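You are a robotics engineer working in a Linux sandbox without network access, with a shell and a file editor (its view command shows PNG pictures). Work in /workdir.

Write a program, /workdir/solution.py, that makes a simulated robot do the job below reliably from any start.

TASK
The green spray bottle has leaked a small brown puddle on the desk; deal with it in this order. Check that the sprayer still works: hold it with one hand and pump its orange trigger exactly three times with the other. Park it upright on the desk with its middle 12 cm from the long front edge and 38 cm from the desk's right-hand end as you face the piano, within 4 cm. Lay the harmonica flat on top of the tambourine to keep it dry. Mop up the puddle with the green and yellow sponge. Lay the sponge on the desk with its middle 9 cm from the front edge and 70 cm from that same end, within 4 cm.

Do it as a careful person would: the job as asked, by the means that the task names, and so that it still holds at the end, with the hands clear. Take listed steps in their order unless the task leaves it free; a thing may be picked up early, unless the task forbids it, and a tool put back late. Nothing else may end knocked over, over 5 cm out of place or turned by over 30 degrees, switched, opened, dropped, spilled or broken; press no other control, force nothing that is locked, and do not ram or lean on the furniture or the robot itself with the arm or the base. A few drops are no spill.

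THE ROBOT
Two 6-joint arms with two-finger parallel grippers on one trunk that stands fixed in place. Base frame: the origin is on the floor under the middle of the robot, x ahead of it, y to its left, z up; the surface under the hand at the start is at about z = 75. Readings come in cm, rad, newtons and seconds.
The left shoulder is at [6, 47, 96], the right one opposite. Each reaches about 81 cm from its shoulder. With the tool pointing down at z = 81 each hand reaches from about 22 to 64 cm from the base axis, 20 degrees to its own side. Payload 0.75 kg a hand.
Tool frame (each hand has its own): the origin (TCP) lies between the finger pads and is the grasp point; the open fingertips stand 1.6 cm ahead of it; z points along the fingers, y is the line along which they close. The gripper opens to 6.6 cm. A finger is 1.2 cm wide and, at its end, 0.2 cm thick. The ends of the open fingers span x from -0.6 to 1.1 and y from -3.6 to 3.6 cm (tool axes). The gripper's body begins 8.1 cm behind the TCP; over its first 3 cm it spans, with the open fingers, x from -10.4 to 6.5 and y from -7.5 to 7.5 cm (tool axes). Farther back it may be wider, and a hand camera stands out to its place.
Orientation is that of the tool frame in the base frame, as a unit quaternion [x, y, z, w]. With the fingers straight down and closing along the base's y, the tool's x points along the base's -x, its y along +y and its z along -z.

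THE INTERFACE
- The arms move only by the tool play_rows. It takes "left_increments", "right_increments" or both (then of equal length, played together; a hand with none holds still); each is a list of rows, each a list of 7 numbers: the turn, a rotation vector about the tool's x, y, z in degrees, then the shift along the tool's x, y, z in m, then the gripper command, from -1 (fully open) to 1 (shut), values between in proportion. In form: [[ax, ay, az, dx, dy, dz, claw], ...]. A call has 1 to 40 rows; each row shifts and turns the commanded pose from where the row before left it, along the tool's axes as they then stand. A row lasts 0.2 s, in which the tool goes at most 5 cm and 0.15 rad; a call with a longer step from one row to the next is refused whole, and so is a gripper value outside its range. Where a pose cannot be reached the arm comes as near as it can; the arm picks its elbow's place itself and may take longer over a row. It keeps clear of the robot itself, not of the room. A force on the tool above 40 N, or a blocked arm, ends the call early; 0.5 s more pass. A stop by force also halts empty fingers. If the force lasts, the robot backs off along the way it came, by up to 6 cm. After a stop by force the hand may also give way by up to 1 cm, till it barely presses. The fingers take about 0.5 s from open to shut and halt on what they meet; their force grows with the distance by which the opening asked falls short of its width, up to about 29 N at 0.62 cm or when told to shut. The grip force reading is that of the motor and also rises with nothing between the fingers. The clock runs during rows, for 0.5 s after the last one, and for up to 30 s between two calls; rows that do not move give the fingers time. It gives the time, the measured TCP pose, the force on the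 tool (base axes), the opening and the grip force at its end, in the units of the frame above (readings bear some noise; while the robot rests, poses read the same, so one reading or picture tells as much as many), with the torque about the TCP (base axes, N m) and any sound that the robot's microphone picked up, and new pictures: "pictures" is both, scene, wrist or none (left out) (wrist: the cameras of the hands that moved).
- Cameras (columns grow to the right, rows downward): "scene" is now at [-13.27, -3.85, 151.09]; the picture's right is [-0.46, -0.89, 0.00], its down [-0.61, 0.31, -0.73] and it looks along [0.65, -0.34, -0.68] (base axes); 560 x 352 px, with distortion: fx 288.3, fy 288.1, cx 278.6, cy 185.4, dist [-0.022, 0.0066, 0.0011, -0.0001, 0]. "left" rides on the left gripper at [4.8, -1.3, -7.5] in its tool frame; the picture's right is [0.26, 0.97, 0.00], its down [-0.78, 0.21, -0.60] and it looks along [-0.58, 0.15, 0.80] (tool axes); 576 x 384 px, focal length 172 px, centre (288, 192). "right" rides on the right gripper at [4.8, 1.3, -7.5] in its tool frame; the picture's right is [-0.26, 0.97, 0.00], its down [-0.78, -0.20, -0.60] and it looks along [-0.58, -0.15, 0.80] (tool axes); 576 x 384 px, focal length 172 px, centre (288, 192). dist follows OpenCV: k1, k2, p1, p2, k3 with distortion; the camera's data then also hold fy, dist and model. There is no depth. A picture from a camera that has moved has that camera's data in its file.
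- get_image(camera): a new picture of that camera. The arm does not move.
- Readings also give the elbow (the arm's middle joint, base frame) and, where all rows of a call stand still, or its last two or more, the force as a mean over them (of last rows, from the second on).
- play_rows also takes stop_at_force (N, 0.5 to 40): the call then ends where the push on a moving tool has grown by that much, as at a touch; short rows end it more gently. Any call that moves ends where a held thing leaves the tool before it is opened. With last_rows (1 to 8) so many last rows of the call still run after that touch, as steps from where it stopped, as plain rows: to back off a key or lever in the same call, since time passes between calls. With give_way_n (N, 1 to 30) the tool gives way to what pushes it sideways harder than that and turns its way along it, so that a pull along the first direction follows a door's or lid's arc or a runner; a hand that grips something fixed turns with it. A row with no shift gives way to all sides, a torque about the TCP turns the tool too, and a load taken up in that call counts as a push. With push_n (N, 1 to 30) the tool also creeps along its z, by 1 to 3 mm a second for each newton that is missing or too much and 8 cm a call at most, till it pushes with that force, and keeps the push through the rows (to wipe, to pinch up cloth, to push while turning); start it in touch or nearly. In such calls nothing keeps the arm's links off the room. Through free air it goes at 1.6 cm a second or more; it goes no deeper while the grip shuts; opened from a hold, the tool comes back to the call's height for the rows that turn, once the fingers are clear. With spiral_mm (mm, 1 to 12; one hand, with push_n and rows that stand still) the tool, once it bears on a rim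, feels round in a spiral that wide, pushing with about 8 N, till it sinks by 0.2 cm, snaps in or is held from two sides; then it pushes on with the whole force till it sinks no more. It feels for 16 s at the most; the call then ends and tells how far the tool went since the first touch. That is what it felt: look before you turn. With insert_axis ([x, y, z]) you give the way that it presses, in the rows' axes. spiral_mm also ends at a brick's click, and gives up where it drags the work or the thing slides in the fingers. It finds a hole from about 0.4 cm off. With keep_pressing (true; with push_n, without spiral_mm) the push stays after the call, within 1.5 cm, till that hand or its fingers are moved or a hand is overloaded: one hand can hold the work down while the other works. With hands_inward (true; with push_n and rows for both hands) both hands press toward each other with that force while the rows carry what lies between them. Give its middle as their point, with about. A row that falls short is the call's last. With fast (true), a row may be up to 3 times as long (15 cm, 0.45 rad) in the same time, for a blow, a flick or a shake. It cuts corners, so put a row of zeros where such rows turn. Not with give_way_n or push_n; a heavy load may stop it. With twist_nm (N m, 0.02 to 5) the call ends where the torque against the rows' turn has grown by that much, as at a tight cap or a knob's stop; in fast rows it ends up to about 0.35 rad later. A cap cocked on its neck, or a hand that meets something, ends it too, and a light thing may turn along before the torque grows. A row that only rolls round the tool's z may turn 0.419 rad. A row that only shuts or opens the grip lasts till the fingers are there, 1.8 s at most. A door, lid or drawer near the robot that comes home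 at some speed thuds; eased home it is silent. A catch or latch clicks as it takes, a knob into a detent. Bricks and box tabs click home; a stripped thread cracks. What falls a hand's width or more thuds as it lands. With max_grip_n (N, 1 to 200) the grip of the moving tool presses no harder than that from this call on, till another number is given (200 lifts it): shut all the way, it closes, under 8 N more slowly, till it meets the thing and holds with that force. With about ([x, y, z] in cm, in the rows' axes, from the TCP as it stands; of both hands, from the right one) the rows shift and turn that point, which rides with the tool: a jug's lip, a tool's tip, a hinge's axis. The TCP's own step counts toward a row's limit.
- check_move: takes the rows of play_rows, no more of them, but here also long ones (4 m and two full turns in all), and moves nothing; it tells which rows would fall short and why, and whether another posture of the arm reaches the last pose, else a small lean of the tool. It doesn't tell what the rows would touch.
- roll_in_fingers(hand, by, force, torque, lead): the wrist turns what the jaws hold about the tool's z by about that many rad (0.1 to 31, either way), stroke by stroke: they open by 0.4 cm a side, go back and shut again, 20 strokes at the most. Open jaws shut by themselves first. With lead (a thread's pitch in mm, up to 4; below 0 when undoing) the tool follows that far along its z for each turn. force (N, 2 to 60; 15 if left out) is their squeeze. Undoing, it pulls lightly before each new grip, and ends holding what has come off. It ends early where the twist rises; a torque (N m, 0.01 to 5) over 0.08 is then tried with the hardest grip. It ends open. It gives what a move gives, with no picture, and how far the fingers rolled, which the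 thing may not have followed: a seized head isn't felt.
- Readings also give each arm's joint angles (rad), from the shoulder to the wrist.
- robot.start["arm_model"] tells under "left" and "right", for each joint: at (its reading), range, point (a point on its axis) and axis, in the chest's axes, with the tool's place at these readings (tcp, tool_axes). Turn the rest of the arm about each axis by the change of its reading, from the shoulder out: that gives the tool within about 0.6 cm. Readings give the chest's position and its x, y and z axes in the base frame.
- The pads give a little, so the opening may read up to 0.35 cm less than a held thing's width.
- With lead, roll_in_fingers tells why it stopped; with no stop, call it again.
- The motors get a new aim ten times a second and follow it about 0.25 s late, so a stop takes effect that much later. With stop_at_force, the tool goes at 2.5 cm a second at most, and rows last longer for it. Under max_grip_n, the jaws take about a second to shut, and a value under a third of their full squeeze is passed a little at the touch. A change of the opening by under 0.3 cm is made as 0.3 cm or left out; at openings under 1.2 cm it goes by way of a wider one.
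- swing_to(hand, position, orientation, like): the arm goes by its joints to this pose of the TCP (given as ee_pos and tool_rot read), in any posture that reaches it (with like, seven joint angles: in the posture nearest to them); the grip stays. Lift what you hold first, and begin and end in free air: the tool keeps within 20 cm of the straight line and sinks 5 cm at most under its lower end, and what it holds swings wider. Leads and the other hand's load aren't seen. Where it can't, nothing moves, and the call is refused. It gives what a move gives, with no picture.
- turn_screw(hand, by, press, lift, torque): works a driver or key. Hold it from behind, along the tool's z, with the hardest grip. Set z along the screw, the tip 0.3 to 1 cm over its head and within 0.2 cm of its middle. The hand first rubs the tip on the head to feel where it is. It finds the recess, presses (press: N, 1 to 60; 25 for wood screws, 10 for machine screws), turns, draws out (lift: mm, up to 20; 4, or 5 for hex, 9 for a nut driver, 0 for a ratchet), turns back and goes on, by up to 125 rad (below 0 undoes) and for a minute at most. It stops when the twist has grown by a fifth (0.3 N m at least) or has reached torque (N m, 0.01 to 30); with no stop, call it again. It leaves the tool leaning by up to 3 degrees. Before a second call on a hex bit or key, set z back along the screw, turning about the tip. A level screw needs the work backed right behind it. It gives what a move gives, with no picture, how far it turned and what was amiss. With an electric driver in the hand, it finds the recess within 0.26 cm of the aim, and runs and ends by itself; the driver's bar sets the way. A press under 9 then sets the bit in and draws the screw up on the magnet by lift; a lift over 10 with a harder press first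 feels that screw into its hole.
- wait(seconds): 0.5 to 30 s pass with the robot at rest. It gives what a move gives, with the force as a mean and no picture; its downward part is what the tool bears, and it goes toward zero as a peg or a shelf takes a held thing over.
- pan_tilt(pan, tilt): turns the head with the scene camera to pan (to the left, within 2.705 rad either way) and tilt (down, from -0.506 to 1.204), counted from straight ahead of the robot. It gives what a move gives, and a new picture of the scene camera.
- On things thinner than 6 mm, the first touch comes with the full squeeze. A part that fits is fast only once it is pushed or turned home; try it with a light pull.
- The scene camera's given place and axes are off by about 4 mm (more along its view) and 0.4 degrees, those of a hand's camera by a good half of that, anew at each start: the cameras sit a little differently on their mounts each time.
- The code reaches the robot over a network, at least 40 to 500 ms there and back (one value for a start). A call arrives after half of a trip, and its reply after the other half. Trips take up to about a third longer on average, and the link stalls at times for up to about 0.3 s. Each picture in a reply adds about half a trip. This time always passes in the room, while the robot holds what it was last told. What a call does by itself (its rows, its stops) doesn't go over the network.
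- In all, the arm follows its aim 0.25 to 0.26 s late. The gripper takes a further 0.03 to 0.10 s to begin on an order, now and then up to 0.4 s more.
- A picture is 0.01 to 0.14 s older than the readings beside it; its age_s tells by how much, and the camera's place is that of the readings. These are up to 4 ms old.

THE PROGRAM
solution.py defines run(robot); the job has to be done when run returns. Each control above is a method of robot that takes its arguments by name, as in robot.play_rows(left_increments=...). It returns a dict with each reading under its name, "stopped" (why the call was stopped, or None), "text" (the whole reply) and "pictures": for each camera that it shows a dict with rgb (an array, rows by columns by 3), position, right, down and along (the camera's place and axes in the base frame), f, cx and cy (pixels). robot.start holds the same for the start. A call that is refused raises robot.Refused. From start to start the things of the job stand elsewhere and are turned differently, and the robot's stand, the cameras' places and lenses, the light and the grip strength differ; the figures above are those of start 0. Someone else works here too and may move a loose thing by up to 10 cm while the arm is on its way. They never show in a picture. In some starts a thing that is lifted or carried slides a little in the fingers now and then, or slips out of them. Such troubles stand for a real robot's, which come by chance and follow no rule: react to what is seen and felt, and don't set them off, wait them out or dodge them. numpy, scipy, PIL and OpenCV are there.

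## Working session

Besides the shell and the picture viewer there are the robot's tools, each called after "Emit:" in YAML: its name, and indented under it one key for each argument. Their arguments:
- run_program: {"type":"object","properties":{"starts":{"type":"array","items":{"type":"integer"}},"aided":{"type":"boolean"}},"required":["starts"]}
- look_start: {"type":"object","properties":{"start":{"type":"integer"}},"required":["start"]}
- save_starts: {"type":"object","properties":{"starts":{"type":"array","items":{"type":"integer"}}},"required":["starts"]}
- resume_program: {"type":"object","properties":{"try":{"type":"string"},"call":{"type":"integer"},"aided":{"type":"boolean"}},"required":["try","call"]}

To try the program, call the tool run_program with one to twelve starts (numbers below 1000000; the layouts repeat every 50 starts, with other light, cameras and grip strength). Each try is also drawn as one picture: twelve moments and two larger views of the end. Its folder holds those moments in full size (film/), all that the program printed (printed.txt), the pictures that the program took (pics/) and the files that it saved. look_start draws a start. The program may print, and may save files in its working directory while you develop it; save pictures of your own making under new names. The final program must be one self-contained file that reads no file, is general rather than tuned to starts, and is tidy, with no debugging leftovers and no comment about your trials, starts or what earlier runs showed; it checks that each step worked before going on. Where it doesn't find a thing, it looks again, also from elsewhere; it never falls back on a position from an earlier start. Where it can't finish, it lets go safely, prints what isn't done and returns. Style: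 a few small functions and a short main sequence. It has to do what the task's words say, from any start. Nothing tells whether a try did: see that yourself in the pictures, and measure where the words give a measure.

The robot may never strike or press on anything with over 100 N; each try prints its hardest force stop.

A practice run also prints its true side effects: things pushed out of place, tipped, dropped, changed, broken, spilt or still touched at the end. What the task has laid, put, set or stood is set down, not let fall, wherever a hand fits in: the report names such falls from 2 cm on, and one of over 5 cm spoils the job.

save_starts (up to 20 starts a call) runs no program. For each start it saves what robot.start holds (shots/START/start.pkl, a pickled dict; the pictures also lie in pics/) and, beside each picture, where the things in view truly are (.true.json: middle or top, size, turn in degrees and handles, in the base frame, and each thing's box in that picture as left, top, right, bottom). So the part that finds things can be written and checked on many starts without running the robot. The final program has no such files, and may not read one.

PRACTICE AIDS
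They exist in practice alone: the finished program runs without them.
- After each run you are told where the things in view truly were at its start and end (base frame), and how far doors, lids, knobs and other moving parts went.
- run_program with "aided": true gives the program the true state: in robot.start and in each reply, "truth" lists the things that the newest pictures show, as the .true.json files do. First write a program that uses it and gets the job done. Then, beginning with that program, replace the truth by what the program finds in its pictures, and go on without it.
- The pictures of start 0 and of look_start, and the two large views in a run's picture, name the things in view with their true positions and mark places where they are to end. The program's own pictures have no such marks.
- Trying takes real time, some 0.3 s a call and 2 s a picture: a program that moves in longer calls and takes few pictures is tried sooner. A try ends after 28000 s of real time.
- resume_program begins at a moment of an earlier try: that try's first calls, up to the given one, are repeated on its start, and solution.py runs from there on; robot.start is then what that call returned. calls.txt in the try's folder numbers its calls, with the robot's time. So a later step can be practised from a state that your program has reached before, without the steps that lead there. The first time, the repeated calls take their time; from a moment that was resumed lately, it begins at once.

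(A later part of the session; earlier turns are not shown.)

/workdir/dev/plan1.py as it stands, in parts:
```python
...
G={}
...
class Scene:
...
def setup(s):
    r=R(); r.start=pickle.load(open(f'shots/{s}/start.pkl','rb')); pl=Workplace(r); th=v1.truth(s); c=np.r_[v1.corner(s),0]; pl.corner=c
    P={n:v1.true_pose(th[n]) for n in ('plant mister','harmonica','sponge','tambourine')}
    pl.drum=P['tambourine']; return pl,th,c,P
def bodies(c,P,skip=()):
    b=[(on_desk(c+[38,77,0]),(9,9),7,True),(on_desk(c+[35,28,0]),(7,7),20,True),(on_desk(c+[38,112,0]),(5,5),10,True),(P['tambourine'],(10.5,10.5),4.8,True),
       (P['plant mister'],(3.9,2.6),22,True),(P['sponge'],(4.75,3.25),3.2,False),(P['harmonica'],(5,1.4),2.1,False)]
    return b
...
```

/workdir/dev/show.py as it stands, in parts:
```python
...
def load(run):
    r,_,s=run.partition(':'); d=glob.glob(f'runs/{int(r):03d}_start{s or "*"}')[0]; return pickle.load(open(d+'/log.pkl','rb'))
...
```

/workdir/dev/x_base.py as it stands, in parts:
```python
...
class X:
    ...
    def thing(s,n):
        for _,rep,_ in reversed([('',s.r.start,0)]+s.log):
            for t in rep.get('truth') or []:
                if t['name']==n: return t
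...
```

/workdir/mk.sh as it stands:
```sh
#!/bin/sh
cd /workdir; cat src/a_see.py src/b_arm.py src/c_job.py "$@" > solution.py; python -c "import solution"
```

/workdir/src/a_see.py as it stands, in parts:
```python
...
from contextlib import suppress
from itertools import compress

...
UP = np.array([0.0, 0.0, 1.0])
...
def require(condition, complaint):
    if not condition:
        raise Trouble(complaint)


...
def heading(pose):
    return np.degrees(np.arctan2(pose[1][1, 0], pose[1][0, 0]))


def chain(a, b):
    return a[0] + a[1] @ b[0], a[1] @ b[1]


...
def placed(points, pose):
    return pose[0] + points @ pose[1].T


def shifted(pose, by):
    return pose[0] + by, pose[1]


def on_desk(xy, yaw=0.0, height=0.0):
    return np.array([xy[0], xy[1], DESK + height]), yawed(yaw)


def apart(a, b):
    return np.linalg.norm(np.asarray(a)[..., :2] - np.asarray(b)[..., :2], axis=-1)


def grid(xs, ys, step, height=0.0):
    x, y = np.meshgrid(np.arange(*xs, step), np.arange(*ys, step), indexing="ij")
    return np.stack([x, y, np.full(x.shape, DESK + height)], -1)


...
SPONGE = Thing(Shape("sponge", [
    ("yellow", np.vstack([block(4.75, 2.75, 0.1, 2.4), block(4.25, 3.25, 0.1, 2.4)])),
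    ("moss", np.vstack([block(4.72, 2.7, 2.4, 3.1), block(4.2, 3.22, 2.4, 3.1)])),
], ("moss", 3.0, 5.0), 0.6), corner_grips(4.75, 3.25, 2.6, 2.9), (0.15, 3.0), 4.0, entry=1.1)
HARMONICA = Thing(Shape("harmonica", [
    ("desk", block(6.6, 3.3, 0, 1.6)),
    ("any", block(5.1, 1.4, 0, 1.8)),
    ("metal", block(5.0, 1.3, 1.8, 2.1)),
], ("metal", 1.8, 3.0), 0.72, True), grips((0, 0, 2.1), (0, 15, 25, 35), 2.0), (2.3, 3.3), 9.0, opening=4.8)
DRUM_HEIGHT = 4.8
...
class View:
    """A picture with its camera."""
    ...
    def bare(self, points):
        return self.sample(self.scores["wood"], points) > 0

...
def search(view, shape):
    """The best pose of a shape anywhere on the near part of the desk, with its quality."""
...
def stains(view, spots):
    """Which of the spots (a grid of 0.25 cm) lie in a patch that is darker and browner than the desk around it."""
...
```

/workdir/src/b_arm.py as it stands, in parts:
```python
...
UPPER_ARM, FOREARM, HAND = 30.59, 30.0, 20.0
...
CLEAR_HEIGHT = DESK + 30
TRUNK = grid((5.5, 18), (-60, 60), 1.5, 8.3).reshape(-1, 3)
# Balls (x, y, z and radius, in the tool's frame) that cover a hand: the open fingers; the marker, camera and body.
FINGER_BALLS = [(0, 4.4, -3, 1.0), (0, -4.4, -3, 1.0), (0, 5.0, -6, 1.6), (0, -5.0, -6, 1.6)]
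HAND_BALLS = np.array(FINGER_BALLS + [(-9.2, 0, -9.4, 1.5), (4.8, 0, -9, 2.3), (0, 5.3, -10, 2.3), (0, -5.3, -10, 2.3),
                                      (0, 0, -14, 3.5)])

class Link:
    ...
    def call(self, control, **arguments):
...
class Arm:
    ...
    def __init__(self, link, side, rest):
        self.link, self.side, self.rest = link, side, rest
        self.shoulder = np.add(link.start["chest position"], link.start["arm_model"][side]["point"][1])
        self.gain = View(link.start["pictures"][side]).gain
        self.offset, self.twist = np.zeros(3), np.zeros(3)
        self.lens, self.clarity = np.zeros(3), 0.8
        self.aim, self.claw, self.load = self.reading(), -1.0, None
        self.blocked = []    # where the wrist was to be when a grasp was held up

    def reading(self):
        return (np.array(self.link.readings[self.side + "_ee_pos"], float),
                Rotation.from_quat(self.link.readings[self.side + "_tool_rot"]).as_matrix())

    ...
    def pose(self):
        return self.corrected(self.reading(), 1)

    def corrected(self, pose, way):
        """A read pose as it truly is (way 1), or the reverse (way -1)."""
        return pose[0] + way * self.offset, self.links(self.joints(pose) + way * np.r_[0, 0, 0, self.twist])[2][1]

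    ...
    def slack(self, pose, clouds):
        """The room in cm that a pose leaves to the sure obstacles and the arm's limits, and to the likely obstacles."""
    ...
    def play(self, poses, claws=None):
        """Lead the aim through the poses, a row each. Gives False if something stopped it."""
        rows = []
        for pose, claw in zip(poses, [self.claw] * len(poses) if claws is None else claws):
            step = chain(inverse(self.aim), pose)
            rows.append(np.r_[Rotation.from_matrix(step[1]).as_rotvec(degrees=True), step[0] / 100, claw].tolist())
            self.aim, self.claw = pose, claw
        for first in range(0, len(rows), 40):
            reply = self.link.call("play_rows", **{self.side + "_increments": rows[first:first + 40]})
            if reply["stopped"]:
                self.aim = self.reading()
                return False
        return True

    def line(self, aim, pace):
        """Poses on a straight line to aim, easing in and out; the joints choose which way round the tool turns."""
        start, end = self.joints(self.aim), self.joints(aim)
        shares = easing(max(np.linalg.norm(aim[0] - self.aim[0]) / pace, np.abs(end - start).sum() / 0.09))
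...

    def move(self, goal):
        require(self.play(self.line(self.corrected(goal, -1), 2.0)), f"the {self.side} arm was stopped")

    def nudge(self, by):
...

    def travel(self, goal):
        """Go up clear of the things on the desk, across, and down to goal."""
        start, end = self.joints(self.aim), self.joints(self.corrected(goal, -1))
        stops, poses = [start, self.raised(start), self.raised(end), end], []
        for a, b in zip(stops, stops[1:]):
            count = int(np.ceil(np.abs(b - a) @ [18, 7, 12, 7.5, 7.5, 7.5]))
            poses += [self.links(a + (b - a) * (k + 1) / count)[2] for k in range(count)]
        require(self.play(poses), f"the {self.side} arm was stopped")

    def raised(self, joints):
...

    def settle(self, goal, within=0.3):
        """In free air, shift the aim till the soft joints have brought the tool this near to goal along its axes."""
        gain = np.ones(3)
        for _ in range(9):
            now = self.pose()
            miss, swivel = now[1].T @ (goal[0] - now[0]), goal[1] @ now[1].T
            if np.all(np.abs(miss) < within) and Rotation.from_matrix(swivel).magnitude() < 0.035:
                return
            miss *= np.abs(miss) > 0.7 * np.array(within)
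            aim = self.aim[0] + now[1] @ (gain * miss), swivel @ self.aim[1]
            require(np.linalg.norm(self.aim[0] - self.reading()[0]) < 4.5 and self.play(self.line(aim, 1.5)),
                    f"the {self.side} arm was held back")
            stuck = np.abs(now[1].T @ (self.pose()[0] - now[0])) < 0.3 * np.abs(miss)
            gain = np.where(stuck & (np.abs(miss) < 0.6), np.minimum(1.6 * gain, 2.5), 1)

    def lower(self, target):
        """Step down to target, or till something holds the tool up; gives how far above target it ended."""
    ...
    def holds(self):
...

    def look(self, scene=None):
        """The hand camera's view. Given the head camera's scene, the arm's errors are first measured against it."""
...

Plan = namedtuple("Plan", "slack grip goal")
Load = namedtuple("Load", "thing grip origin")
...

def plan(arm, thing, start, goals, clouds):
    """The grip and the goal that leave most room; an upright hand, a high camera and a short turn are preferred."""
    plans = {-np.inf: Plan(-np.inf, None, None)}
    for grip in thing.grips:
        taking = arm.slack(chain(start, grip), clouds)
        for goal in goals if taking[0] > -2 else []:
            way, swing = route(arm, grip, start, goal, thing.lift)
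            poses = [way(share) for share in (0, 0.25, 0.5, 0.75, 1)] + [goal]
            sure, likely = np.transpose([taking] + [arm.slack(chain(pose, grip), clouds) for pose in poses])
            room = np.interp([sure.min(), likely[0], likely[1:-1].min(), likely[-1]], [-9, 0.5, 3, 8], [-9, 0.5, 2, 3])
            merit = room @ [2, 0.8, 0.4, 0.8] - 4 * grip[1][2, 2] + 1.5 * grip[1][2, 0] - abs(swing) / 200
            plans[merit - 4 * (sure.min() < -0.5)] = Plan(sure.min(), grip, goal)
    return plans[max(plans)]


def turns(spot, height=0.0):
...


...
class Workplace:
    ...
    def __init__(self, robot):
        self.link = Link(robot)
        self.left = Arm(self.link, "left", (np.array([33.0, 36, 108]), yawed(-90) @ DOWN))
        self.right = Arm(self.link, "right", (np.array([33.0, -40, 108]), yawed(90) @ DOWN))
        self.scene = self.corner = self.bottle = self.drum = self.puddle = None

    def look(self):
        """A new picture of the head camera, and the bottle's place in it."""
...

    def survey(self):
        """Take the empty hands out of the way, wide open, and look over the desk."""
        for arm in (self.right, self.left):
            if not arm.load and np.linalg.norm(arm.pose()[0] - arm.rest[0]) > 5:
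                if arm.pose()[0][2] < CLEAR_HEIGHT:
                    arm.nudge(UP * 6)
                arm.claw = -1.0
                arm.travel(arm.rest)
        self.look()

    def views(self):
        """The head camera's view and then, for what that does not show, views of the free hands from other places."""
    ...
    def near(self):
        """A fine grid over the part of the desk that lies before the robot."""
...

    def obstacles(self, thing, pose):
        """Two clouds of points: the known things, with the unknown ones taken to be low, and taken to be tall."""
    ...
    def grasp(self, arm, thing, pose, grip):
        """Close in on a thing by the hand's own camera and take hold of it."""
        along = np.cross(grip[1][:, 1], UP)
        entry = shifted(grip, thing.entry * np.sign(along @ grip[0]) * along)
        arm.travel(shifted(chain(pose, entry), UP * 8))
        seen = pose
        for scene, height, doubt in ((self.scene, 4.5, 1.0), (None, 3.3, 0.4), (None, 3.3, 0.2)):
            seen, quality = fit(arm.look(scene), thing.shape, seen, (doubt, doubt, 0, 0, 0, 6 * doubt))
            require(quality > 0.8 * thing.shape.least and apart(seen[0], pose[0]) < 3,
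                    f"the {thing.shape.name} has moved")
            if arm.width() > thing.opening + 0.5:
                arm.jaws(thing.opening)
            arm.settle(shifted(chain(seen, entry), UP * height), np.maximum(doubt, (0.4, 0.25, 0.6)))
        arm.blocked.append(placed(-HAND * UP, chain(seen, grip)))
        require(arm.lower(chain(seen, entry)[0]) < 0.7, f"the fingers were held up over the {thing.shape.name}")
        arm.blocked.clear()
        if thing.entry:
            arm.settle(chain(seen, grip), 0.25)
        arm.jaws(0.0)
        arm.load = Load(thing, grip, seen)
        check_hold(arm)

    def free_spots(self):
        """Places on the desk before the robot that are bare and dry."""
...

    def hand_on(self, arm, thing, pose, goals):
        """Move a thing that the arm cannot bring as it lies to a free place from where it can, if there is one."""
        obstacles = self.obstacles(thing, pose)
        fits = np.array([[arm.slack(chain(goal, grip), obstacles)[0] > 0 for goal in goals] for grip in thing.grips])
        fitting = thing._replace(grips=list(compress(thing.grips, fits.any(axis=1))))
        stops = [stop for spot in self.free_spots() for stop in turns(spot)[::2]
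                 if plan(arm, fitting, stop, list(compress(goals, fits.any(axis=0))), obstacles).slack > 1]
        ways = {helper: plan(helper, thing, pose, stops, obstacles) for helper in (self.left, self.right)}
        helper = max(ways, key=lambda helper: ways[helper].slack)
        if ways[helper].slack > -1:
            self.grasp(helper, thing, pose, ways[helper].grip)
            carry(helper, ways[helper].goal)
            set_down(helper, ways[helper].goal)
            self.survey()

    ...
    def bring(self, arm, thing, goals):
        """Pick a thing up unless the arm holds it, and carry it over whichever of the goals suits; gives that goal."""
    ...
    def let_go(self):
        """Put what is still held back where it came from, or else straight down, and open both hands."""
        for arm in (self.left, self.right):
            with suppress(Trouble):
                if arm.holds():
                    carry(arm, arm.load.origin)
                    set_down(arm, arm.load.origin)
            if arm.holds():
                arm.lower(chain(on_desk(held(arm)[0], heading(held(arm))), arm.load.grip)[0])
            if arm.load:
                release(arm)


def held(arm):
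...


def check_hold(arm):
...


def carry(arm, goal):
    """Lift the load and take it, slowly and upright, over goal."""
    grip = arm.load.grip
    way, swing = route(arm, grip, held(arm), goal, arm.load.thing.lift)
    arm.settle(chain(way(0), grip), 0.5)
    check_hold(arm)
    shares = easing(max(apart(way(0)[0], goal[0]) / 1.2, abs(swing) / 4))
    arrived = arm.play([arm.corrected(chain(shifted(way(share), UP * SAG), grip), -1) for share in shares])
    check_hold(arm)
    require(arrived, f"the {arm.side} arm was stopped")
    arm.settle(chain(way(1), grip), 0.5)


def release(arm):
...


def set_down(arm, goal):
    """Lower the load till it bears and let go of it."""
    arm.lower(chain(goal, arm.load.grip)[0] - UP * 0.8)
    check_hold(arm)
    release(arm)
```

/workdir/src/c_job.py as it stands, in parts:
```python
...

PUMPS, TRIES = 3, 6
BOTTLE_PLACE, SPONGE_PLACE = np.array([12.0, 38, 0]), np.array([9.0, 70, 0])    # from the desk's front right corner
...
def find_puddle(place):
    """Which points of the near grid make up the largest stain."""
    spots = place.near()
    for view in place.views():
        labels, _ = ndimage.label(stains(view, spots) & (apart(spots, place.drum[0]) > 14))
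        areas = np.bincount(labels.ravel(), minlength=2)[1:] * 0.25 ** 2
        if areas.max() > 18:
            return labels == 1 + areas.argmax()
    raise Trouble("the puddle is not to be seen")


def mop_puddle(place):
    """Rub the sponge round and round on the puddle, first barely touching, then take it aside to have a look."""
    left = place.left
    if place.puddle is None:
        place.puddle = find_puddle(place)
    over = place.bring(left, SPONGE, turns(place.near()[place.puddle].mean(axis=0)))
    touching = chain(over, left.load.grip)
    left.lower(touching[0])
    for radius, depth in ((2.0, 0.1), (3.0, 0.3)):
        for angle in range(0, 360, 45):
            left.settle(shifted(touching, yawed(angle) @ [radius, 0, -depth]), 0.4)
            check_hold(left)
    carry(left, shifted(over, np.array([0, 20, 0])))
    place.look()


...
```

```bash
cd /workdir && cat > dev/oor.py <<'EOF'
import sys,glob,pickle,re
for d in sorted(sum((glob.glob('runs/%03d_start*'%int(r)) for r in sys.argv[1:]),[])):
    st,log,fits=pickle.load(open(d+'/log.pkl','rb'))
    hits=[(i+1,[l for l in r[2]['text'].split('\n') if 'reach' in l or 'short' in l]) for i,r in enumerate(log) if 'reach' in r[2].get('text','')]
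    if hits: print(d,[h[0] for h in hits], hits[0][1][0][:420])
EOF
python dev/oor.py 21 22 23; cat dev/plan1.py; cat > dev/st.py <<'EOF'
import sys,glob,pickle,re
import numpy as np
exec(open('src/a_see.py').read()+open('src/b_arm.py').read())
for d in sorted(sum((glob.glob('runs/%03d_start*'%int(r)) for r in sys.argv[1:]),[])):
    st,log,fits=pickle.load(open(d+'/log.pkl','rb'))
    notes=open(d+'/notes.txt').read()
    calls=[int(c) for c in re.findall(r'\[(\d+) \d+s\] stains',notes)]
    sc={i+1:l[2]['pictures']['scene'] for i,l in enumerate(log) if 'scene' in (l[2].get('pictures') or {})}
    calls=[c for c in calls if c in sc]
    if len(calls)<2: continue
    corner=np.array(re.search(r'corner \[(.*?)\]',notes).group(1).split(),float)
    spots=grid((corner[0]+3,54),(-40,40),.25)
    drum=[f[5][0][0] for f in fits if f[1]=='tambourine'][-1]
    v=View(sc[calls[-2]]); lab,_=ndimage.label(stains(v,spots)&(apart(spots,drum)>14)); a=np.bincount(lab.ravel(),minlength=2)[1:]; P=lab==1+a.argmax()
    w=View(sc[calls[-1]]); s=stains(w,spots)
    print(d,P.sum()/16,'rest',s[P].sum()/16,'near',s[ndimage.binary_dilation(P,iterations=12)].sum()/16,'bare %.2f'%w.bare(spots)[P].mean())
EOF
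python dev/st.py 21 22 23
```

```text
runs/023_start9 [139, 187, 188, 189] right hand out of reach, approached as far as the arm can: row 1 (row 1: the arm would meet the robot's body; short by 0.8 cm and 0.0 rad)
"""Offline planning over the known layouts, with a made-up scene."""
import sys,time,pickle; sys.path[:0]=['dev','src','.']
import numpy as np, v1
G={}
exec(''.join(open('src/'+f).read() for f in ('a_see.py','b_arm.py','c_job.py')),G); globals().update({k:v for k,v in G.items() if k[0]!='_'})
np.set_printoptions(precision=0,suppress=True,linewidth=200)
CAM=np.array([-13,-4,150.])
class Scene:
    def __init__(s,bodies): s.bodies=bodies
    def bare(s,pts):
        out=np.ones(pts.shape[:-1],bool)
        for pose,half,h,rnd in s.bodies:
            for z in np.linspace(0,h,12):
                q=(pts+(CAM-pts)*(z/75)-pose[0])@pose[1]
                out&=~((np.hypot(q[...,0]/half[0],q[...,1]/half[1])<1) if rnd else ((np.abs(q[...,0])<half[0])&(np.abs(q[...,1])<half[1])))
        return out
class R:
    Refused=Exception
class Relay(Exception): pass
def setup(s):
    r=R(); r.start=pickle.load(open(f'shots/{s}/start.pkl','rb')); pl=Workplace(r); th=v1.truth(s); c=np.r_[v1.corner(s),0]; pl.corner=c
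    P={n:v1.true_pose(th[n]) for n in ('plant mister','harmonica','sponge','tambourine')}
    pl.drum=P['tambourine']; return pl,th,c,P
def bodies(c,P,skip=()):
    b=[(on_desk(c+[38,77,0]),(9,9),7,True),(on_desk(c+[35,28,0]),(7,7),20,True),(on_desk(c+[38,112,0]),(5,5),10,True),(P['tambourine'],(10.5,10.5),4.8,True),
       (P['plant mister'],(3.9,2.6),22,True),(P['sponge'],(4.75,3.25),3.2,False),(P['harmonica'],(5,1.4),2.1,False)]
    return b
def trial(pl,c,P,name,arm,thing,goals,puddle=True):
    log=[]
    pl.scene=Scene(bodies(c,P)); pl.bottle=P['plant mister']
    G['stains']=lambda v,sp:(apart(sp,c+[16,65,0])<3.8)&puddle
    pl.find=lambda shape:P[name]
    def grasp(a,t,pose,grip): a.load=Load(t,grip,pose); log.append('%s lean %2.0f'%(a.side[0],np.degrees(np.arccos(-grip[1][2,2]))))
    def setd(a,goal): a.load=None; P[name]=goal; pl.scene=Scene(bodies(c,P)); log.append('-> %s %.0f'%(goal[0][:2],heading(goal)))
    pl.grasp=grasp; pl.survey=lambda:None; G['carry']=lambda *a:None; G['set_down']=setd
    last=[]
    def pln(*a):
        w=plan(*a); last.append(w.slack); return w
    G['plan']=pln; t=time.time()
    try: goal=pl.bring(arm,thing,goals); ok='ok  '
    except Trouble as e: ok='FAIL'; goal=None
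    return goal,'%s first %.1f last %.1f %s %.0fs'%(ok,last[0],last[-1],' '.join(log),time.time()-t)
if __name__=='__main__':
    what=sys.argv[1]; move=float(sys.argv[2]); rng=np.random.default_rng(int(sys.argv[5]) if len(sys.argv)>5 else 0)
    for s in range(int(sys.argv[3]),int(sys.argv[4])):
        pl,th,c,P=setup(s); name={'h':'harmonica','s':'sponge','b':'plant mister'}[what]
        if what!='b': P['plant mister']=on_desk(c+[12,38,0],-105)
        if what=='s': P['harmonica']=on_desk(P['tambourine'][0])
        p0=P[name]
        while move:
            P[name]=on_desk(p0[0]+yawed(rng.uniform(0,360))@[rng.uniform(0.4,1)*move,0,0],heading(p0)+rng.uniform(-30,30))
            if P[name][0][0]>c[0]+3 and all(apart(P[name][0],b[0][0])>b[1][0]+4 for b in bodies(c,P) if b[0] is not P[name]): break
        start='%2d %s %4.0f drum %s'%(s,P[name][0][:2],heading(P[name]),pl.drum[0][:2])
        if what=='h': out=trial(pl,c,P,name,pl.right,HARMONICA,turns(pl.drum[0]-[1.2,0.9,0],DRUM_HEIGHT))[1]
        else:
            arm,thing,g1,g2=(pl.left,SPONGE,turns(c+[16,65,0]),turns(c+SPONGE_PLACE)) if what=='s' else (pl.right,BOTTLE,PUMP_POSES,turns(c+BOTTLE_PLACE))
            g,out=trial(pl,c,P,name,arm,thing,g1)
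            if g is not None:
                G['held']=lambda a:shifted(g,np.array([0,20*(what=='s'),0])); P[name]=on_desk((0,0))
                out+=' | '+trial(pl,c,P,name,arm,thing,g2)[1]
        print(start,out,flush=True)
runs/021_start2 39.25 rest 0.0 near 0.0 bare 1.00
runs/021_start3 37.0625 rest 0.0 near 0.0 bare 1.00
runs/022_start1 45.3125 rest 0.0 near 0.0 bare 1.00
runs/022_start4 38.1875 rest 0.0 near 0.0 bare 1.00
runs/022_start5 39.3125 rest 0.0 near 0.0 bare 1.00
runs/022_start6 39.9375 rest 0.0 near 0.0 bare 1.00
runs/022_start7 38.0625 rest 0.0 near 0.0 bare 1.00
runs/022_start8 38.25 rest 0.0 near 0.0 bare 1.00
runs/023_start10 38.4375 rest 0.0 near 0.0 bare 1.00
runs/023_start11 40.6875 rest 1.3125 near 2.6875 bare 1.00
runs/023_start12 38.625 rest 0.0 near 0.0 bare 1.00
runs/023_start13 39.9375 rest 0.0 near 0.0 bare 1.00
runs/023_start14 39.0 rest 0.0 near 0.0 bare 1.00
runs/023_start15 39.4375 rest 0.0 near 0.0 bare 1.00
runs/023_start16 39.9375 rest 0.0 near 0.0 bare 1.00
runs/023_start9 44.875 rest 38.1875 near 39.375 bare 1.00
```

```bash
cd /workdir && cp -r src src_v23 && grep -h " lower " runs/02[123]*/notes.txt | sed 's/.*lower \(.\).*-> \([-0-9.]*\).* w \([0-9.]*\) .*/\1 \2 \3/' | awk '{k=($3>4)?"open":"held"; a[$1" "k]=a[$1" "k]" "$2} END{for(k in a) print k, a[k]}'
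python - <<'EOF'
import re
b=open('src/b_arm.py').read()
def rep(s,old,new):
    assert s.count(old)==1,(s.count(old),old); return s.replace(old,new)
b=rep(b,'TRUNK = grid((5.5, 18), (-60, 60), 1.5, 8.3).reshape(-1, 3)','TRUNK = np.vstack([grid((6.5, 19), (-60, 60), 1.5, height) for height in (2.5, 4.6, 6.7, 8.8)]).reshape(-1, 3)')
b=rep(b,'''HAND_BALLS = np.array(FINGER_BALLS + [(-9.2, 0, -9.4, 1.5), (4.8, 0, -9, 2.3), (0, 5.3, -10, 2.3), (0, -5.3, -10, 2.3),
                                      (0, 0, -14, 3.5)])''','''HAND_BALLS = np.array(FINGER_BALLS + [(-9.2, 0, -9.4, 1.5), (-9.2, 0, -11.5, 1.5), (4.8, 0, -9, 2.3),
                                      (0, 5.3, -10, 2.3), (0, -5.3, -10, 2.3), (0, 0, -14, 3.5)])''')
b=rep(b,'''        self.blocked = []    # where the wrist was to be when a grasp was held up
''','''        self.adrift = False    # after a stop, aim is only a guess at what the motors were last told
        self.bound_for, self.blocked = rest, []
''')
b=rep(b,'''            if reply["stopped"]:
                self.aim = self.reading()
                return False
        return True
''','''            if reply["stopped"] or "out of reach" in reply["text"]:
                self.aim, self.adrift = self.reading(), True
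                return False
        return True

    def require_free(self, free):
        """If the arm was held back, later plans keep its wrist away from where it was to be."""
        if not free:
            self.blocked.append(placed(-HAND * UP, self.bound_for))
        require(free, f"the {self.side} arm was held back")
''')
b=rep(b,'''require(self.play(self.line(self.corrected(goal, -1), 2.0)), f"the {self.side} arm was stopped")''','''self.require_free(self.play(self.line(self.corrected(goal, -1), 2.0)))''')
b=rep(b,'''        require(self.play(poses), f"the {self.side} arm was stopped")
''','''        self.require_free(self.play(poses))
''')
b=rep(b,'''    def settle(self, goal''','''    def retire(self):
        """Go to the place of rest, wide open."""
        self.bound_for = self.rest
        if np.linalg.norm(self.pose()[0] - self.rest[0]) > 5:
            if self.pose()[0][2] < CLEAR_HEIGHT:
                self.nudge(UP * 6)
            self.claw = -1.0
            self.travel(self.rest)
        if self.adrift:
            self.aim, self.adrift = self.corrected(self.rest, -1), False
            self.link.call("swing_to", hand=self.side, position=self.aim[0].tolist(),
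                           orientation=Rotation.from_matrix(self.aim[1]).as_quat().tolist(),
                           like=list(self.link.readings[self.side + "_joint angles"]))

    def settle(self, goal''')
b=rep(b,'''            require(np.linalg.norm(self.aim[0] - self.reading()[0]) < 4.5 and self.play(self.line(aim, 1.5)),
                    f"the {self.side} arm was held back")
''','''            self.require_free(np.linalg.norm(self.aim[0] - self.reading()[0]) < 4.5 and self.play(self.line(aim, 1.5)))
''')
b=rep(b,'Plan = namedtuple("Plan", "slack grip goal")','Plan = namedtuple("Plan", "merit slack grip goal")')
b=rep(b,'''def plan(arm, thing, start, goals, clouds):
    """The grip and the goal that leave most room; an upright hand, a high camera and a short turn are preferred."""
    plans = {-np.inf: Plan(-np.inf, None, None)}
''','''def plan(arm, thing, start, goals, clouds, prospects=None):
    """The grip and the goal that leave most room; an upright hand, a high camera and a short turn are preferred.

    Prospects are the merits of what can follow from each goal.
    """
    plans = [Plan(-np.inf, -np.inf, None, None)]
''')
b=rep(b,'for goal in goals if taking[0] > -2 else []:','for goal, prospect in zip(goals if taking[0] > -2 else [], prospects or repeat(0)):')
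b=rep(b,'''            plans[merit - 4 * (sure.min() < -0.5)] = Plan(sure.min(), grip, goal)
    return plans[max(plans)]
''','''            plans.append(Plan(merit + prospect - 4 * (sure.min() < -0.5), sure.min(), grip, goal))
    return max(plans, key=lambda way: way.merit)
''')
b=rep(b,'''        """Take the empty hands out of the way, wide open, and look over the desk."""
        for arm in (self.right, self.left):
            if not arm.load and np.linalg.norm(arm.pose()[0] - arm.rest[0]) > 5:
                if arm.pose()[0][2] < CLEAR_HEIGHT:
                    arm.nudge(UP * 6)
                arm.claw = -1.0
                arm.travel(arm.rest)
        self.look()
''','''        """Take the hands out of the way and look over the desk."""
        self.right.retire()
        self.left.retire()
        self.look()
''')
b=rep(b,'''        arm.travel(shifted(chain(pose, entry), UP * 8))
''','''        arm.bound_for = chain(pose, grip)
        arm.travel(shifted(chain(pose, entry), UP * 8))
''')
b=rep(b,'''        arm.blocked.append(placed(-HAND * UP, chain(seen, grip)))
        require(arm.lower(chain(seen, entry)[0]) < 0.7, f"the fingers were held up over the {thing.shape.name}")
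        arm.blocked.clear()
''','''        arm.require_free(arm.lower(chain(seen, entry)[0]) < 0.7)
''')
b=rep(b,'''        stops = [stop for spot in self.free_spots() for stop in turns(spot)[::2]
                 if plan(arm, fitting, stop, list(compress(goals, fits.any(axis=0))), obstacles).slack > 1]
        ways = {helper: plan(helper, thing, pose, stops, obstacles) for helper in (self.left, self.right)}
        helper = max(ways, key=lambda helper: ways[helper].slack)
''','''        stops = [stop for spot in self.free_spots() for stop in turns(spot)[::2]]
        onward = [plan(arm, fitting, stop, list(compress(goals, fits.any(axis=0))), obstacles) for stop in stops]
        stops = list(compress(stops, [way.slack > 0.5 for way in onward]))
        prospects = [way.merit for way in onward if way.slack > 0.5]
        ways = {helper: plan(helper, thing, pose, stops, obstacles, prospects) for helper in (self.left, self.right)}
        helper = max(ways, key=lambda helper: ways[helper].merit)
''')
b=rep(b,'''            if arm.holds():
                arm.lower(chain(on_desk(held(arm)[0], heading(held(arm))), arm.load.grip)[0])
            if arm.load:
                release(arm)
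''','''            with suppress(Trouble):
                if arm.holds():
                    arm.lower(chain(on_desk(held(arm)[0], heading(held(arm))), arm.load.grip)[0])
                if arm.load:
                    release(arm)
''')
b=rep(b,'''    check_hold(arm)
    shares = easing''','''    check_hold(arm)
    arm.bound_for = chain(goal, grip)
    shares = easing''')
b=rep(b,'''    require(arrived, f"the {arm.side} arm was stopped")
''','''    arm.require_free(arrived)
''')
b=rep(b,'''    arm.lower(chain(goal, arm.load.grip)[0] - UP * 0.8)
    check_hold(arm)
''','''    above = arm.lower(chain(goal, arm.load.grip)[0] - UP * 0.8)
    check_hold(arm)
    arm.require_free(above < 2.6)
''')
open('src/b_arm.py','w').write(b)
a=open('src/a_see.py').read()
a=rep(a,'from itertools import compress','from itertools import compress, repeat')
open('src/a_see.py','w').write(a)
c=open('src/c_job.py').read()
c=rep(c,'PUMPS, TRIES = 3, 6','PUMPS, TRIES = 3, 8')
c=rep(c,'"""Which points of the near grid make up the largest stain."""','"""The middle of the largest stain."""')
c=rep(c,'return labels == 1 + areas.argmax()','return spots[labels == 1 + areas.argmax()].mean(axis=0)')
c=rep(c,'''    """Rub the sponge round and round on the puddle, first barely touching, then take it aside to have a look."""''','''    """Rub the sponge round and round where it is wet, first barely touching, then take it aside to have a look."""''')
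c=rep(c,'''        place.puddle = find_puddle(place)
    over = place.bring(left, SPONGE, turns(place.near()[place.puddle].mean(axis=0)))
''','''        place.puddle = place.wet = find_puddle(place)
    over = place.bring(left, SPONGE, turns(place.wet))
''')
c=rep(c,'''    carry(left, shifted(over, np.array([0, 20, 0])))
''','''    place.rubs += 1
    carry(left, shifted(over, np.array([0, 20, 0])))
''')
c=rep(c,'''    if place.puddle is None:
        return False
    for view in place.views():
        if view.bare(place.near())[place.puddle].mean() > 0.9:
            return stains(view, place.near())[place.puddle].mean() < 0.04
    return False
''','''    """Whether the desk round the puddle is clean. A speck that outlasts several rubs is taken to be in the wood."""
    spots = place.near()
    for view in place.views() if place.rubs else []:
        if view.bare(spots)[apart(spots, place.puddle) < 4].mean() > 0.9:
            wet = spots[stains(view, spots) & (apart(spots, place.puddle) < 7)]
            place.wet = wet.mean(axis=0) if len(wet) else place.puddle
            return len(wet) * 0.25 ** 2 < 0.5 * place.rubs
    return False
''')
open('src/c_job.py','w').write(c)
b=open('src/b_arm.py').read()
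b=rep(b,'self.scene = self.corner = self.bottle = self.drum = self.puddle = None\n','self.scene = self.corner = self.bottle = self.drum = self.puddle = self.wet = None\n        self.rubs = 0\n')
open('src/b_arm.py','w').write(b)
EOF
./mk.sh dev/debug.py; awk 'length>120' src/*.py; nproc
export OMP_NUM_THREADS=1; (python dev/plan1.py h 0 0 30 > tmp/h0.txt & python dev/plan1.py s 0 0 30 > tmp/s0.txt & python dev/plan1.py b 0 0 30 > tmp/b0.txt & wait); cat tmp/h0.txt tmp/s0.txt tmp/b0.txt | cut -c1-150
```

```text
l held  0.13 0.47 0.82 -0.0 0.01 0.86 0.04 0.53 0.04 0.14 0.12 0.34 -0.05 0.18 -0.04 0.27 0.13 0.07 0.05 0.16 0.14 0.06 0.71 0.08 0.38 -0.1 0.41 -0.03 0.29 0.93 0.15 0.23 0.08 0.32 0.79 0.37
l open  0.1 -0.13 0.01 0.04 0.09 -0.03 0.1 0.06 0.07 -0.03 -0.01 -0.0 -0.06 0.13 -0.03 0.01 0.02 0.1 -0.1 0.07 0.04
r open  0.0 2.9 2.43 2.53 2.56 2.26 2.24 0.06 -0.07 -0.03 -0.03 0.03 0.01 0.09 -0.13 0.03 -0.11 -0.02 -0.18 -0.03 0.35 0.14 -0.02 -0.09 0.15 -0.23 0.09 0.1 -0.03 0.06 0.08 -0.08 0.04 -0.09 -0.24 0.08 -0.06 -0.04 0.13 0.13 0.04 1.16
r held  0.57 3.55 0.64 0.54 0.55 0.69 0.64 1.18 0.7 1.21 0.62 0.68 0.78 0.85 1.1 1.13 0.99 1.97 0.7 0.48 0.72 0.5 1.72 0.73 0.78 0.88 0.86 0.8 0.6 0.92 0.66 1.57 0.94 0.85 0.29
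2
 0 [47. -5.]  -90 drum [ 60. -19.] ok   first 2.1 last 2.1 r lean 15 1s
 1 [47. -2.]   96 drum [60. -9.] ok   first -1.1 last 1.9 l lean 25 -> [36. -7.] 120 r lean 25 13s
 2 [42.  5.]  -90 drum [ 56. -10.] ok   first 0.5 last 0.5 r lean 25 0s
 3 [48. 10.]  -98 drum [62. -6.] ok   first -inf last 2.3 l lean 15 -> [36. -7.] -30 r lean 35 7s
 4 [42.  5.]  -90 drum [56. -9.] ok   first 0.5 last 0.5 r lean 25 0s
 5 [42.  0.]  -90 drum [ 56. -14.] ok   first 2.1 last 2.1 r lean 15 0s
 6 [47.  0.]  -90 drum [ 60. -14.] ok   first 1.1 last 1.1 r lean 25 0s
 7 [42.  0.]  -90 drum [ 56. -14.] ok   first 2.1 last 2.1 r lean 15 0s
 8 [42.  5.]  -90 drum [56. -9.] ok   first 0.5 last 0.5 r lean 25 0s
 9 [47.  5.]  -90 drum [60. -9.] ok   first -inf last 2.0 l lean 15 -> [36. -7.] -60 r lean 25 13s
10 [42.  0.]  -90 drum [ 56. -14.] ok   first 2.1 last 2.1 r lean 15 0s
11 [43.  4.]  -79 drum [ 56. -14.] ok   first 1.4 last 1.4 r lean 25 0s
12 [48.  5.]   94 drum [ 60. -14.] ok   first -1.1 last -1.1 r lean 35 28s
13 [47.  0.]  -90 drum [ 60. -14.] ok   first 1.1 last 1.1 r lean 25 0s
14 [42.  0.]  -90 drum [56. -9.] ok   first -0.1 last -0.1 r lean 15 0s
15 [47.  5.]  -90 drum [61. -6.] ok   first -inf last 2.9 l lean 15 -> [33. 14.] -90 r lean 35 9s
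16 [ 36. -13.]  174 drum [ 56. -19.] ok   first 3.3 last 3.3 r lean 15 1s
17 [42.  5.]  -90 drum [56. -9.] ok   first 0.5 last 0.5 r lean 25 0s
18 [43.  3.]   88 drum [ 53. -17.] ok   first 1.5 last 1.5 r lean 25 0s
19 [42.  0.]  -90 drum [ 56. -14.] ok   first 2.1 last 2.1 r lean 15 0s
20 [47.  0.]  -90 drum [ 60. -14.] ok   first 1.1 last 1.1 r lean 25 0s
21 [47.  0.]  -90 drum [ 60. -14.] ok   first 1.1 last 1.1 r lean 25 0s
22 [47.  0.]  -90 drum [ 60. -14.] ok   first 1.1 last 1.1 r lean 25 0s
23 [42.  0.]  -90 drum [ 56. -14.] ok   first 2.1 last 2.1 r lean 15 0s
24 [44.  7.]   85 drum [ 57. -14.] ok   first 1.9 last 1.9 r lean 35 0s
25 [ 45. -12.]   67 drum [ 60. -14.] ok   first -0.8 last 3.1 r lean  0 -> [33. -9.] 120 r lean 25 15s
26 [44.  5.]  -93 drum [ 56. -14.] ok   first 1.7 last 1.7 r lean 25 0s
27 [42.  0.]  -90 drum [ 56. -13.] ok   first 2.1 last 2.1 r lean 15 0s
28 [ 39. -12.]   69 drum [ 56. -15.] ok   first 1.4 last 1.4 r lean 15 0s
29 [43.  6.]  -93 drum [ 57. -13.] ok   first 1.7 last 1.7 r lean 25 0s
 0 [43. 17.] -131 drum [ 60. -19.] ok   first 3.8 last 3.8 l lean 15 3s | ok   first 3.8 last 3.8  0s
 1 [26. 20.]  112 drum [60. -9.] ok   first 3.5 last 3.5 l lean 15 3s | ok   first 3.8 last 3.8  0s
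 2 [32. 26.] -142 drum [ 56. -10.] ok   first 3.8 last 3.8 l lean 15 3s | ok   first 3.3 last 3.3  0s
 3 [28. 14.] -115 drum [62. -6.] ok   first 3.8 last 3.8 l lean 15 3s | ok   first 3.1 last 3.1  0s
 4 [31. 31.] -141 drum [56. -9.] ok   first 3.8 last 3.8 l lean 15 2s | ok   first 2.0 last 2.0  0s
 5 [30. 25.] -128 drum [ 56. -14.] ok   first 3.9 last 3.9 l lean  0 2s | ok   first 3.9 last 3.9  0s
 6 [43. 21.] -149 drum [ 60. -14.] ok   first 3.3 last 3.3 l lean  0 2s | ok   first -0.7 last -0.7  0s
 7 [39. 14.] -130 drum [ 56. -14.] ok   first 3.1 last 3.1 l lean 15 2s | ok   first 2.1 last 2.1  0s
 8 [25. 20.] -157 drum [56. -9.] ok   first 3.9 last 3.9 l lean  0 2s | ok   first 2.8 last 2.8  0s
 9 [41. 22.]  174 drum [60. -9.] ok   first 3.9 last 3.9 l lean  0 2s | ok   first 3.9 last 3.9  0s
10 [36. 28.]  104 drum [ 56. -14.] ok   first 3.9 last 3.9 l lean  0 1s | ok   first 2.7 last 2.7  0s
11 [25. 17.]  115 drum [ 56. -14.] ok   first 3.8 last 3.8 l lean 15 2s | ok   first 2.1 last 2.1  0s
12 [44. 17.]  172 drum [ 60. -14.] ok   first 3.9 last 3.9 l lean  0 2s | ok   first -1.8 last -1.8  0s
13 [25. 13.]   90 drum [ 60. -14.] ok   first 3.8 last 3.8 l lean 15 2s | ok   first 3.8 last 3.8  0s
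14 [32. 16.]  -94 drum [56. -9.] ok   first 3.8 last 3.8 l lean 15 1s | ok   first 2.3 last 2.3  0s
15 [40. 32.]  173 drum [61. -6.] ok   first 3.9 last 3.9 l lean  0 2s | ok   first 3.9 last 3.9  0s
16 [40. 12.] -138 drum [ 56. -19.] ok   first 3.4 last 3.4 l lean 30 2s | ok   first 3.5 last 3.5  0s
17 [30. 28.] -166 drum [56. -9.] ok   first 3.8 last 3.8 l lean 15 1s | ok   first 3.3 last 3.3  0s
18 [31.  9.] -111 drum [ 53. -17.] ok   first 3.8 last 3.8 l lean 15 2s | ok   first 3.8 last 3.8  0s
19 [32. 13.] -156 drum [ 56. -14.] ok   first 3.8 last 3.8 l lean 15 2s | ok   first 3.3 last 3.3  0s
20 [44. 19.]  138 drum [ 60. -14.] ok   first 3.8 last 3.8 l lean 15 2s | ok   first 3.3 last 3.3  0s
21 [28.  7.]  178 drum [ 60. -14.] ok   first 3.8 last 3.8 l lean 15 1s | ok   first 3.8 last 3.8  0s
22 [43. 20.]  161 drum [ 60. -14.] ok   first 3.7 last 3.7 l lean 15 2s | ok   first 3.3 last 3.3  0s
23 [29. 17.] -109 drum [ 56. -14.] ok   first 3.8 last 3.8 l lean 15 2s | ok   first 3.5 last 3.5  0s
24 [31. 16.] -145 drum [ 57. -14.] ok   first 3.8 last 3.8 l lean 15 2s | ok   first 2.1 last 2.1  0s
25 [33. 16.] -164 drum [ 60. -14.] ok   first 3.8 last 3.8 l lean  0 2s | ok   first 3.9 last 3.9  0s
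26 [37. 20.]  122 drum [ 56. -14.] ok   first 3.8 last 3.8 l lean 15 2s | ok   first 3.5 last 3.5  0s
27 [35. 18.]  145 drum [ 56. -13.] ok   first 3.9 last 3.9 l lean  0 2s | ok   first 2.7 last 2.7  0s
28 [36. 10.]  176 drum [ 56. -15.] ok   first 3.9 last 3.9 l lean  0 1s | ok   first 2.7 last 2.7  0s
29 [33. 12.]  163 drum [ 57. -13.] ok   first 3.8 last 3.8 l lean 15 2s | ok   first 3.3 last 3.3  0s
 0 [ 36. -18.]   12 drum [ 60. -19.] ok   first 6.0 last 6.0 r lean  0 0s | ok   first 8.2 last 8.2  0s
 1 [29. -2.] -172 drum [60. -9.] ok   first 8.0 last 8.0 r lean 30 0s | ok   first 8.0 last 8.0  0s
 2 [24. -6.]  170 drum [ 56. -10.] ok   first 7.4 last 7.4 r lean  0 0s | ok   first 8.3 last 8.3  0s
 3 [44. -8.]  -65 drum [62. -6.] ok   first 3.5 last 3.5 r lean 45 0s | ok   first 3.5 last 3.5  0s
 4 [32. -8.] -162 drum [56. -9.] ok   first 9.6 last 9.6 r lean 15 0s | ok   first 12.5 last 12.5  0s
 5 [ 30. -14.]  158 drum [ 56. -14.] ok   first 8.2 last 8.2 r lean  0 0s | ok   first 8.2 last 8.2  0s
 6 [ 43. -26.]   64 drum [ 60. -14.] ok   first 7.0 last 7.0 r lean  0 0s | ok   first 8.3 last 8.3  0s
 7 [ 31. -15.]  -60 drum [ 56. -14.] ok   first 8.0 last 8.0 r lean 30 0s | ok   first 8.0 last 8.0  0s
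 8 [ 27. -11.]  139 drum [56. -9.] ok   first 8.2 last 8.2 r lean  0 0s | ok   first 8.2 last 8.2  0s
 9 [ 31. -13.]   84 drum [60. -9.] ok   first 5.4 last 5.4 r lean  0 0s | ok   first 8.3 last 8.3  0s
10 [ 33. -18.]  113 drum [ 56. -14.] ok   first 8.2 last 8.2 r lean  0 0s | ok   first 8.2 last 8.2  0s
11 [ 24. -11.]   14 drum [ 56. -14.] ok   first 8.3 last 8.3 r lean  0 0s | ok   first 8.3 last 8.3  0s
12 [ 44. -21.]  124 drum [ 60. -14.] ok   first 6.5 last 6.5 r lean  0 0s | ok   first 8.3 last 8.3  0s
13 [ 35. -16.]   38 drum [ 60. -14.] ok   first 4.6 last 4.6 r lean 15 0s | ok   first 4.6 last 4.6  0s
14 [ 28. -19.]  -23 drum [56. -9.] ok   first 8.0 last 8.0 r lean 30 0s | ok   first 8.0 last 8.0  0s
15 [ 31. -13.]  138 drum [61. -6.] ok   first 8.3 last 8.3 r lean  0 0s | ok   first 8.3 last 8.3  0s
16 [ 38. -30.]   77 drum [ 56. -19.] ok   first 8.3 last 8.3 r lean  0 0s | ok   first 8.3 last 8.3  0s
17 [40. -8.]  -93 drum [56. -9.] ok   first 8.0 last 8.0 r lean 30 0s | ok   first 8.0 last 8.0  0s
18 [ 25. -24.]   17 drum [ 53. -17.] ok   first 6.7 last 6.7 r lean 30 0s | ok   first 8.0 last 8.0  0s
19 [ 32. -15.]  -81 drum [ 56. -14.] ok   first 8.0 last 8.0 r lean 30 0s | ok   first 8.0 last 8.0  0s
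20 [ 45. -13.]  -91 drum [ 60. -14.] ok   first 7.9 last 7.9 r lean 30 0s | ok   first 8.0 last 8.0  0s
21 [ 41. -17.]  -48 drum [ 60. -14.] ok   first 6.1 last 6.1 r lean 30 0s | ok   first 8.0 last 8.0  0s
22 [ 44. -16.]  -86 drum [ 60. -14.] ok   first 8.0 last 8.0 r lean 30 0s | ok   first 8.0 last 8.0  0s
23 [ 23. -15.]   19 drum [ 56. -14.] ok   first 8.2 last 8.2 r lean  0 0s | ok   first 8.2 last 8.2  0s
24 [ 24. -10.] -177 drum [ 57. -14.] ok   first 8.2 last 8.2 r lean  0 0s | ok   first 8.2 last 8.2  0s
25 [29. -6.]  -98 drum [ 60. -14.] ok   first 7.8 last 7.8 r lean 30 0s | ok   first 8.0 last 8.0  0s
26 [ 24. -15.]  113 drum [ 56. -14.] ok   first 8.2 last 8.2 r lean  0 0s | ok   first 8.2 last 8.2  0s
27 [ 38. -11.]  -70 drum [ 56. -13.] ok   first 8.0 last 8.0 r lean 30 0s | ok   first 8.0 last 8.0  0s
28 [ 21. -12.]   55 drum [ 56. -15.] ok   first 4.6 last 4.6 r lean 15 0s | ok   first 4.6 last 4.6  0s
29 [ 23. -13.]  100 drum [ 57. -13.] ok   first 7.9 last 7.9 r lean  0 0s | ok   first 8.3 last 8.3  0s
```

```bash
cd /workdir && cat > dev/plan3.py <<'EOF'
import sys; sys.argv=['x']; exec(open('dev/plan1.py').read().split("if __name__")[0])
for s in (12,1,25):
    pl,th,c,P=setup(s); P['plant mister']=on_desk(c+[12,38,0],-105)
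    pl.scene=Scene(bodies(c,P)); pl.bottle=P['plant mister']; G['stains']=lambda v,sp:(apart(sp,c+[16,65,0])<3.8)
    print(s,c,P['harmonica'][0],P['sponge'][0],[tuple(map(int,f[:2])) for f in pl.free_spots()])
    ob=pl.obstacles(HARMONICA,P['harmonica']); goals=turns(pl.drum[0]-[1.2,0.9,0],DRUM_HEIGHT)
    for arm in (pl.left,pl.right):
        print(arm.side,['%.1f'%arm.slack(chain(P['harmonica'],g),ob)[0] for g in HARMONICA.grips])
    print('goal',['%.1f'%max(pl.right.slack(chain(go,g),ob)[0] for go in goals) for g in HARMONICA.grips])
EOF
OMP_NUM_THREADS=1 python dev/plan3.py; grep -n " plan " runs/023_start12/notes.txt | cut -c1-160 | head
```

```text
12 [ 23. -65.   0.] [48.  5. 75.] [44. 17. 75.] [(33, -12), (33, -9), (33, 9), (33, 12), (36, -12), (39, -12), (42, -12)]
left ['-4.4', '-4.4', '-3.9', '-3.9', '-3.5', '-3.5', '-1.3', '-1.3', '-0.9', '-0.9', '-1.4', '-2.3', '-1.6', '-2.2']
right ['-1.1', '-1.1', '-1.4', '-1.4', '-3.5', '-3.5', '-3.3', '-3.3', '-3.5', '-3.5', '-3.8', '-3.8', '-4.3', '-4.3']
goal ['2.9', '2.7', '3.1', '3.1', '2.8', '2.3', '-3.4', '-3.4', '2.3', '2.8', '3.1', '3.1', '2.7', '2.9']
1 [ 23. -60.   0.] [47. -2. 75.] [26. 20. 75.] [(33, -7), (33, -4), (36, -7), (39, -7), (39, 17), (42, 17), (45, 14), (45, 17)]
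left ['-4.3', '-4.3', '-3.9', '-3.9', '-3.5', '-3.5', '-3.3', '-3.3', '0.1', '0.1', '2.5', '2.5', '2.3', '2.8']
right ['-1.4', '-1.4', '-1.4', '-1.4', '-1.1', '-1.1', '-2.7', '-2.7', '-3.5', '-3.5', '-3.9', '-3.9', '-4.4', '-4.4']
goal ['2.8', '0.7', '3.1', '1.9', '-0.0', '-0.5', '-3.4', '-3.4', '-0.5', '-0.0', '1.9', '3.1', '0.7', '2.8']
25 [ 23. -65.   0.] [ 45. -12.  75.] [33. 16. 75.] [(33, -12), (33, -9), (36, -12), (45, 9)]
left ['-4.3', '-4.3', '-3.8', '-3.8', '-3.5', '-3.5', '-3.3', '-3.3', '-3.5', '-3.5', '-3.9', '-3.9', '-4.4', '-4.4']
right ['-3.9', '-3.9', '-3.4', '-3.4', '-0.8', '-0.8', '0.5', '0.5', '-0.8', '-0.8', '-3.9', '-3.9', '-4.4', '-4.4']
goal ['2.9', '2.8', '3.1', '3.1', '2.7', '2.3', '-3.3', '-3.3', '2.3', '2.7', '3.1', '3.1', '2.8', '2.9']
11:[9 29s] plan right slack 6.13 grip [ 0.3  0.  20.7] z [-0.  0. -1.] camhigh -0.00 goal [ 32.5 -11.5  75. ] [-115.    0.    0.]
48:[57 140s] plan right slack 7.90 grip [ 0.3  0.  20.7] z [-0.  0. -1.] camhigh -0.00 goal [ 35.58 -26.25  75.  ] [-120.    0.    0.]
59:[72 163s] plan right slack 9.71 grip [ 0.3  0.  20.7] z [ 0.26  0.   -0.97] camhigh 0.26 goal [ 35.58 -26.25  75.  ] [-120.    0.    0.]
83:[100 216s] plan right slack -1.75 grip [2.  0.  2.1] z [-0.57  0.   -0.82] camhigh 0.57 goal [ 59.23 -14.63  79.8 ] [-135.    0.    0.]
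85:[100 216s] plan right slack 1.51 grip [-2.   0.   2.1] z [ 0.57  0.   -0.82] camhigh 0.57 goal [ 59.23 -14.63  79.8 ] [-15.   0.   0.]
86:[100 216s] plan right slack 1.76 grip [2.  0.  2.1] z [-0.26  0.   -0.97] camhigh 0.26 goal [ 59.23 -14.63  79.8 ] [-165.    0.    0.]
87:[100 216s] plan right slack 1.76 grip [2.  0.  2.1] z [-0.26  0.   -0.97] camhigh 0.26 goal [ 59.23 -14.63  79.8 ] [-165.    0.    0.]
88:[100 216s] plan right slack 2.97 grip [2.  0.  2.1] z [-0.42  0.   -0.91] camhigh 0.42 goal [ 59.23 -14.63  79.8 ] [180.   0.   0.]
89:[100 216s] plan right slack 2.97 grip [2.  0.  2.1] z [-0.42  0.   -0.91] camhigh 0.42 goal [ 59.23 -14.63  79.8 ] [180.   0.   0.]
90:[100 216s] plan right slack 2.32 grip [2.  0.  2.1] z [-0.57  0.   -0.82] camhigh 0.57 goal [ 59.23 -14.63  79.8 ] [165.   0.   0.]
```

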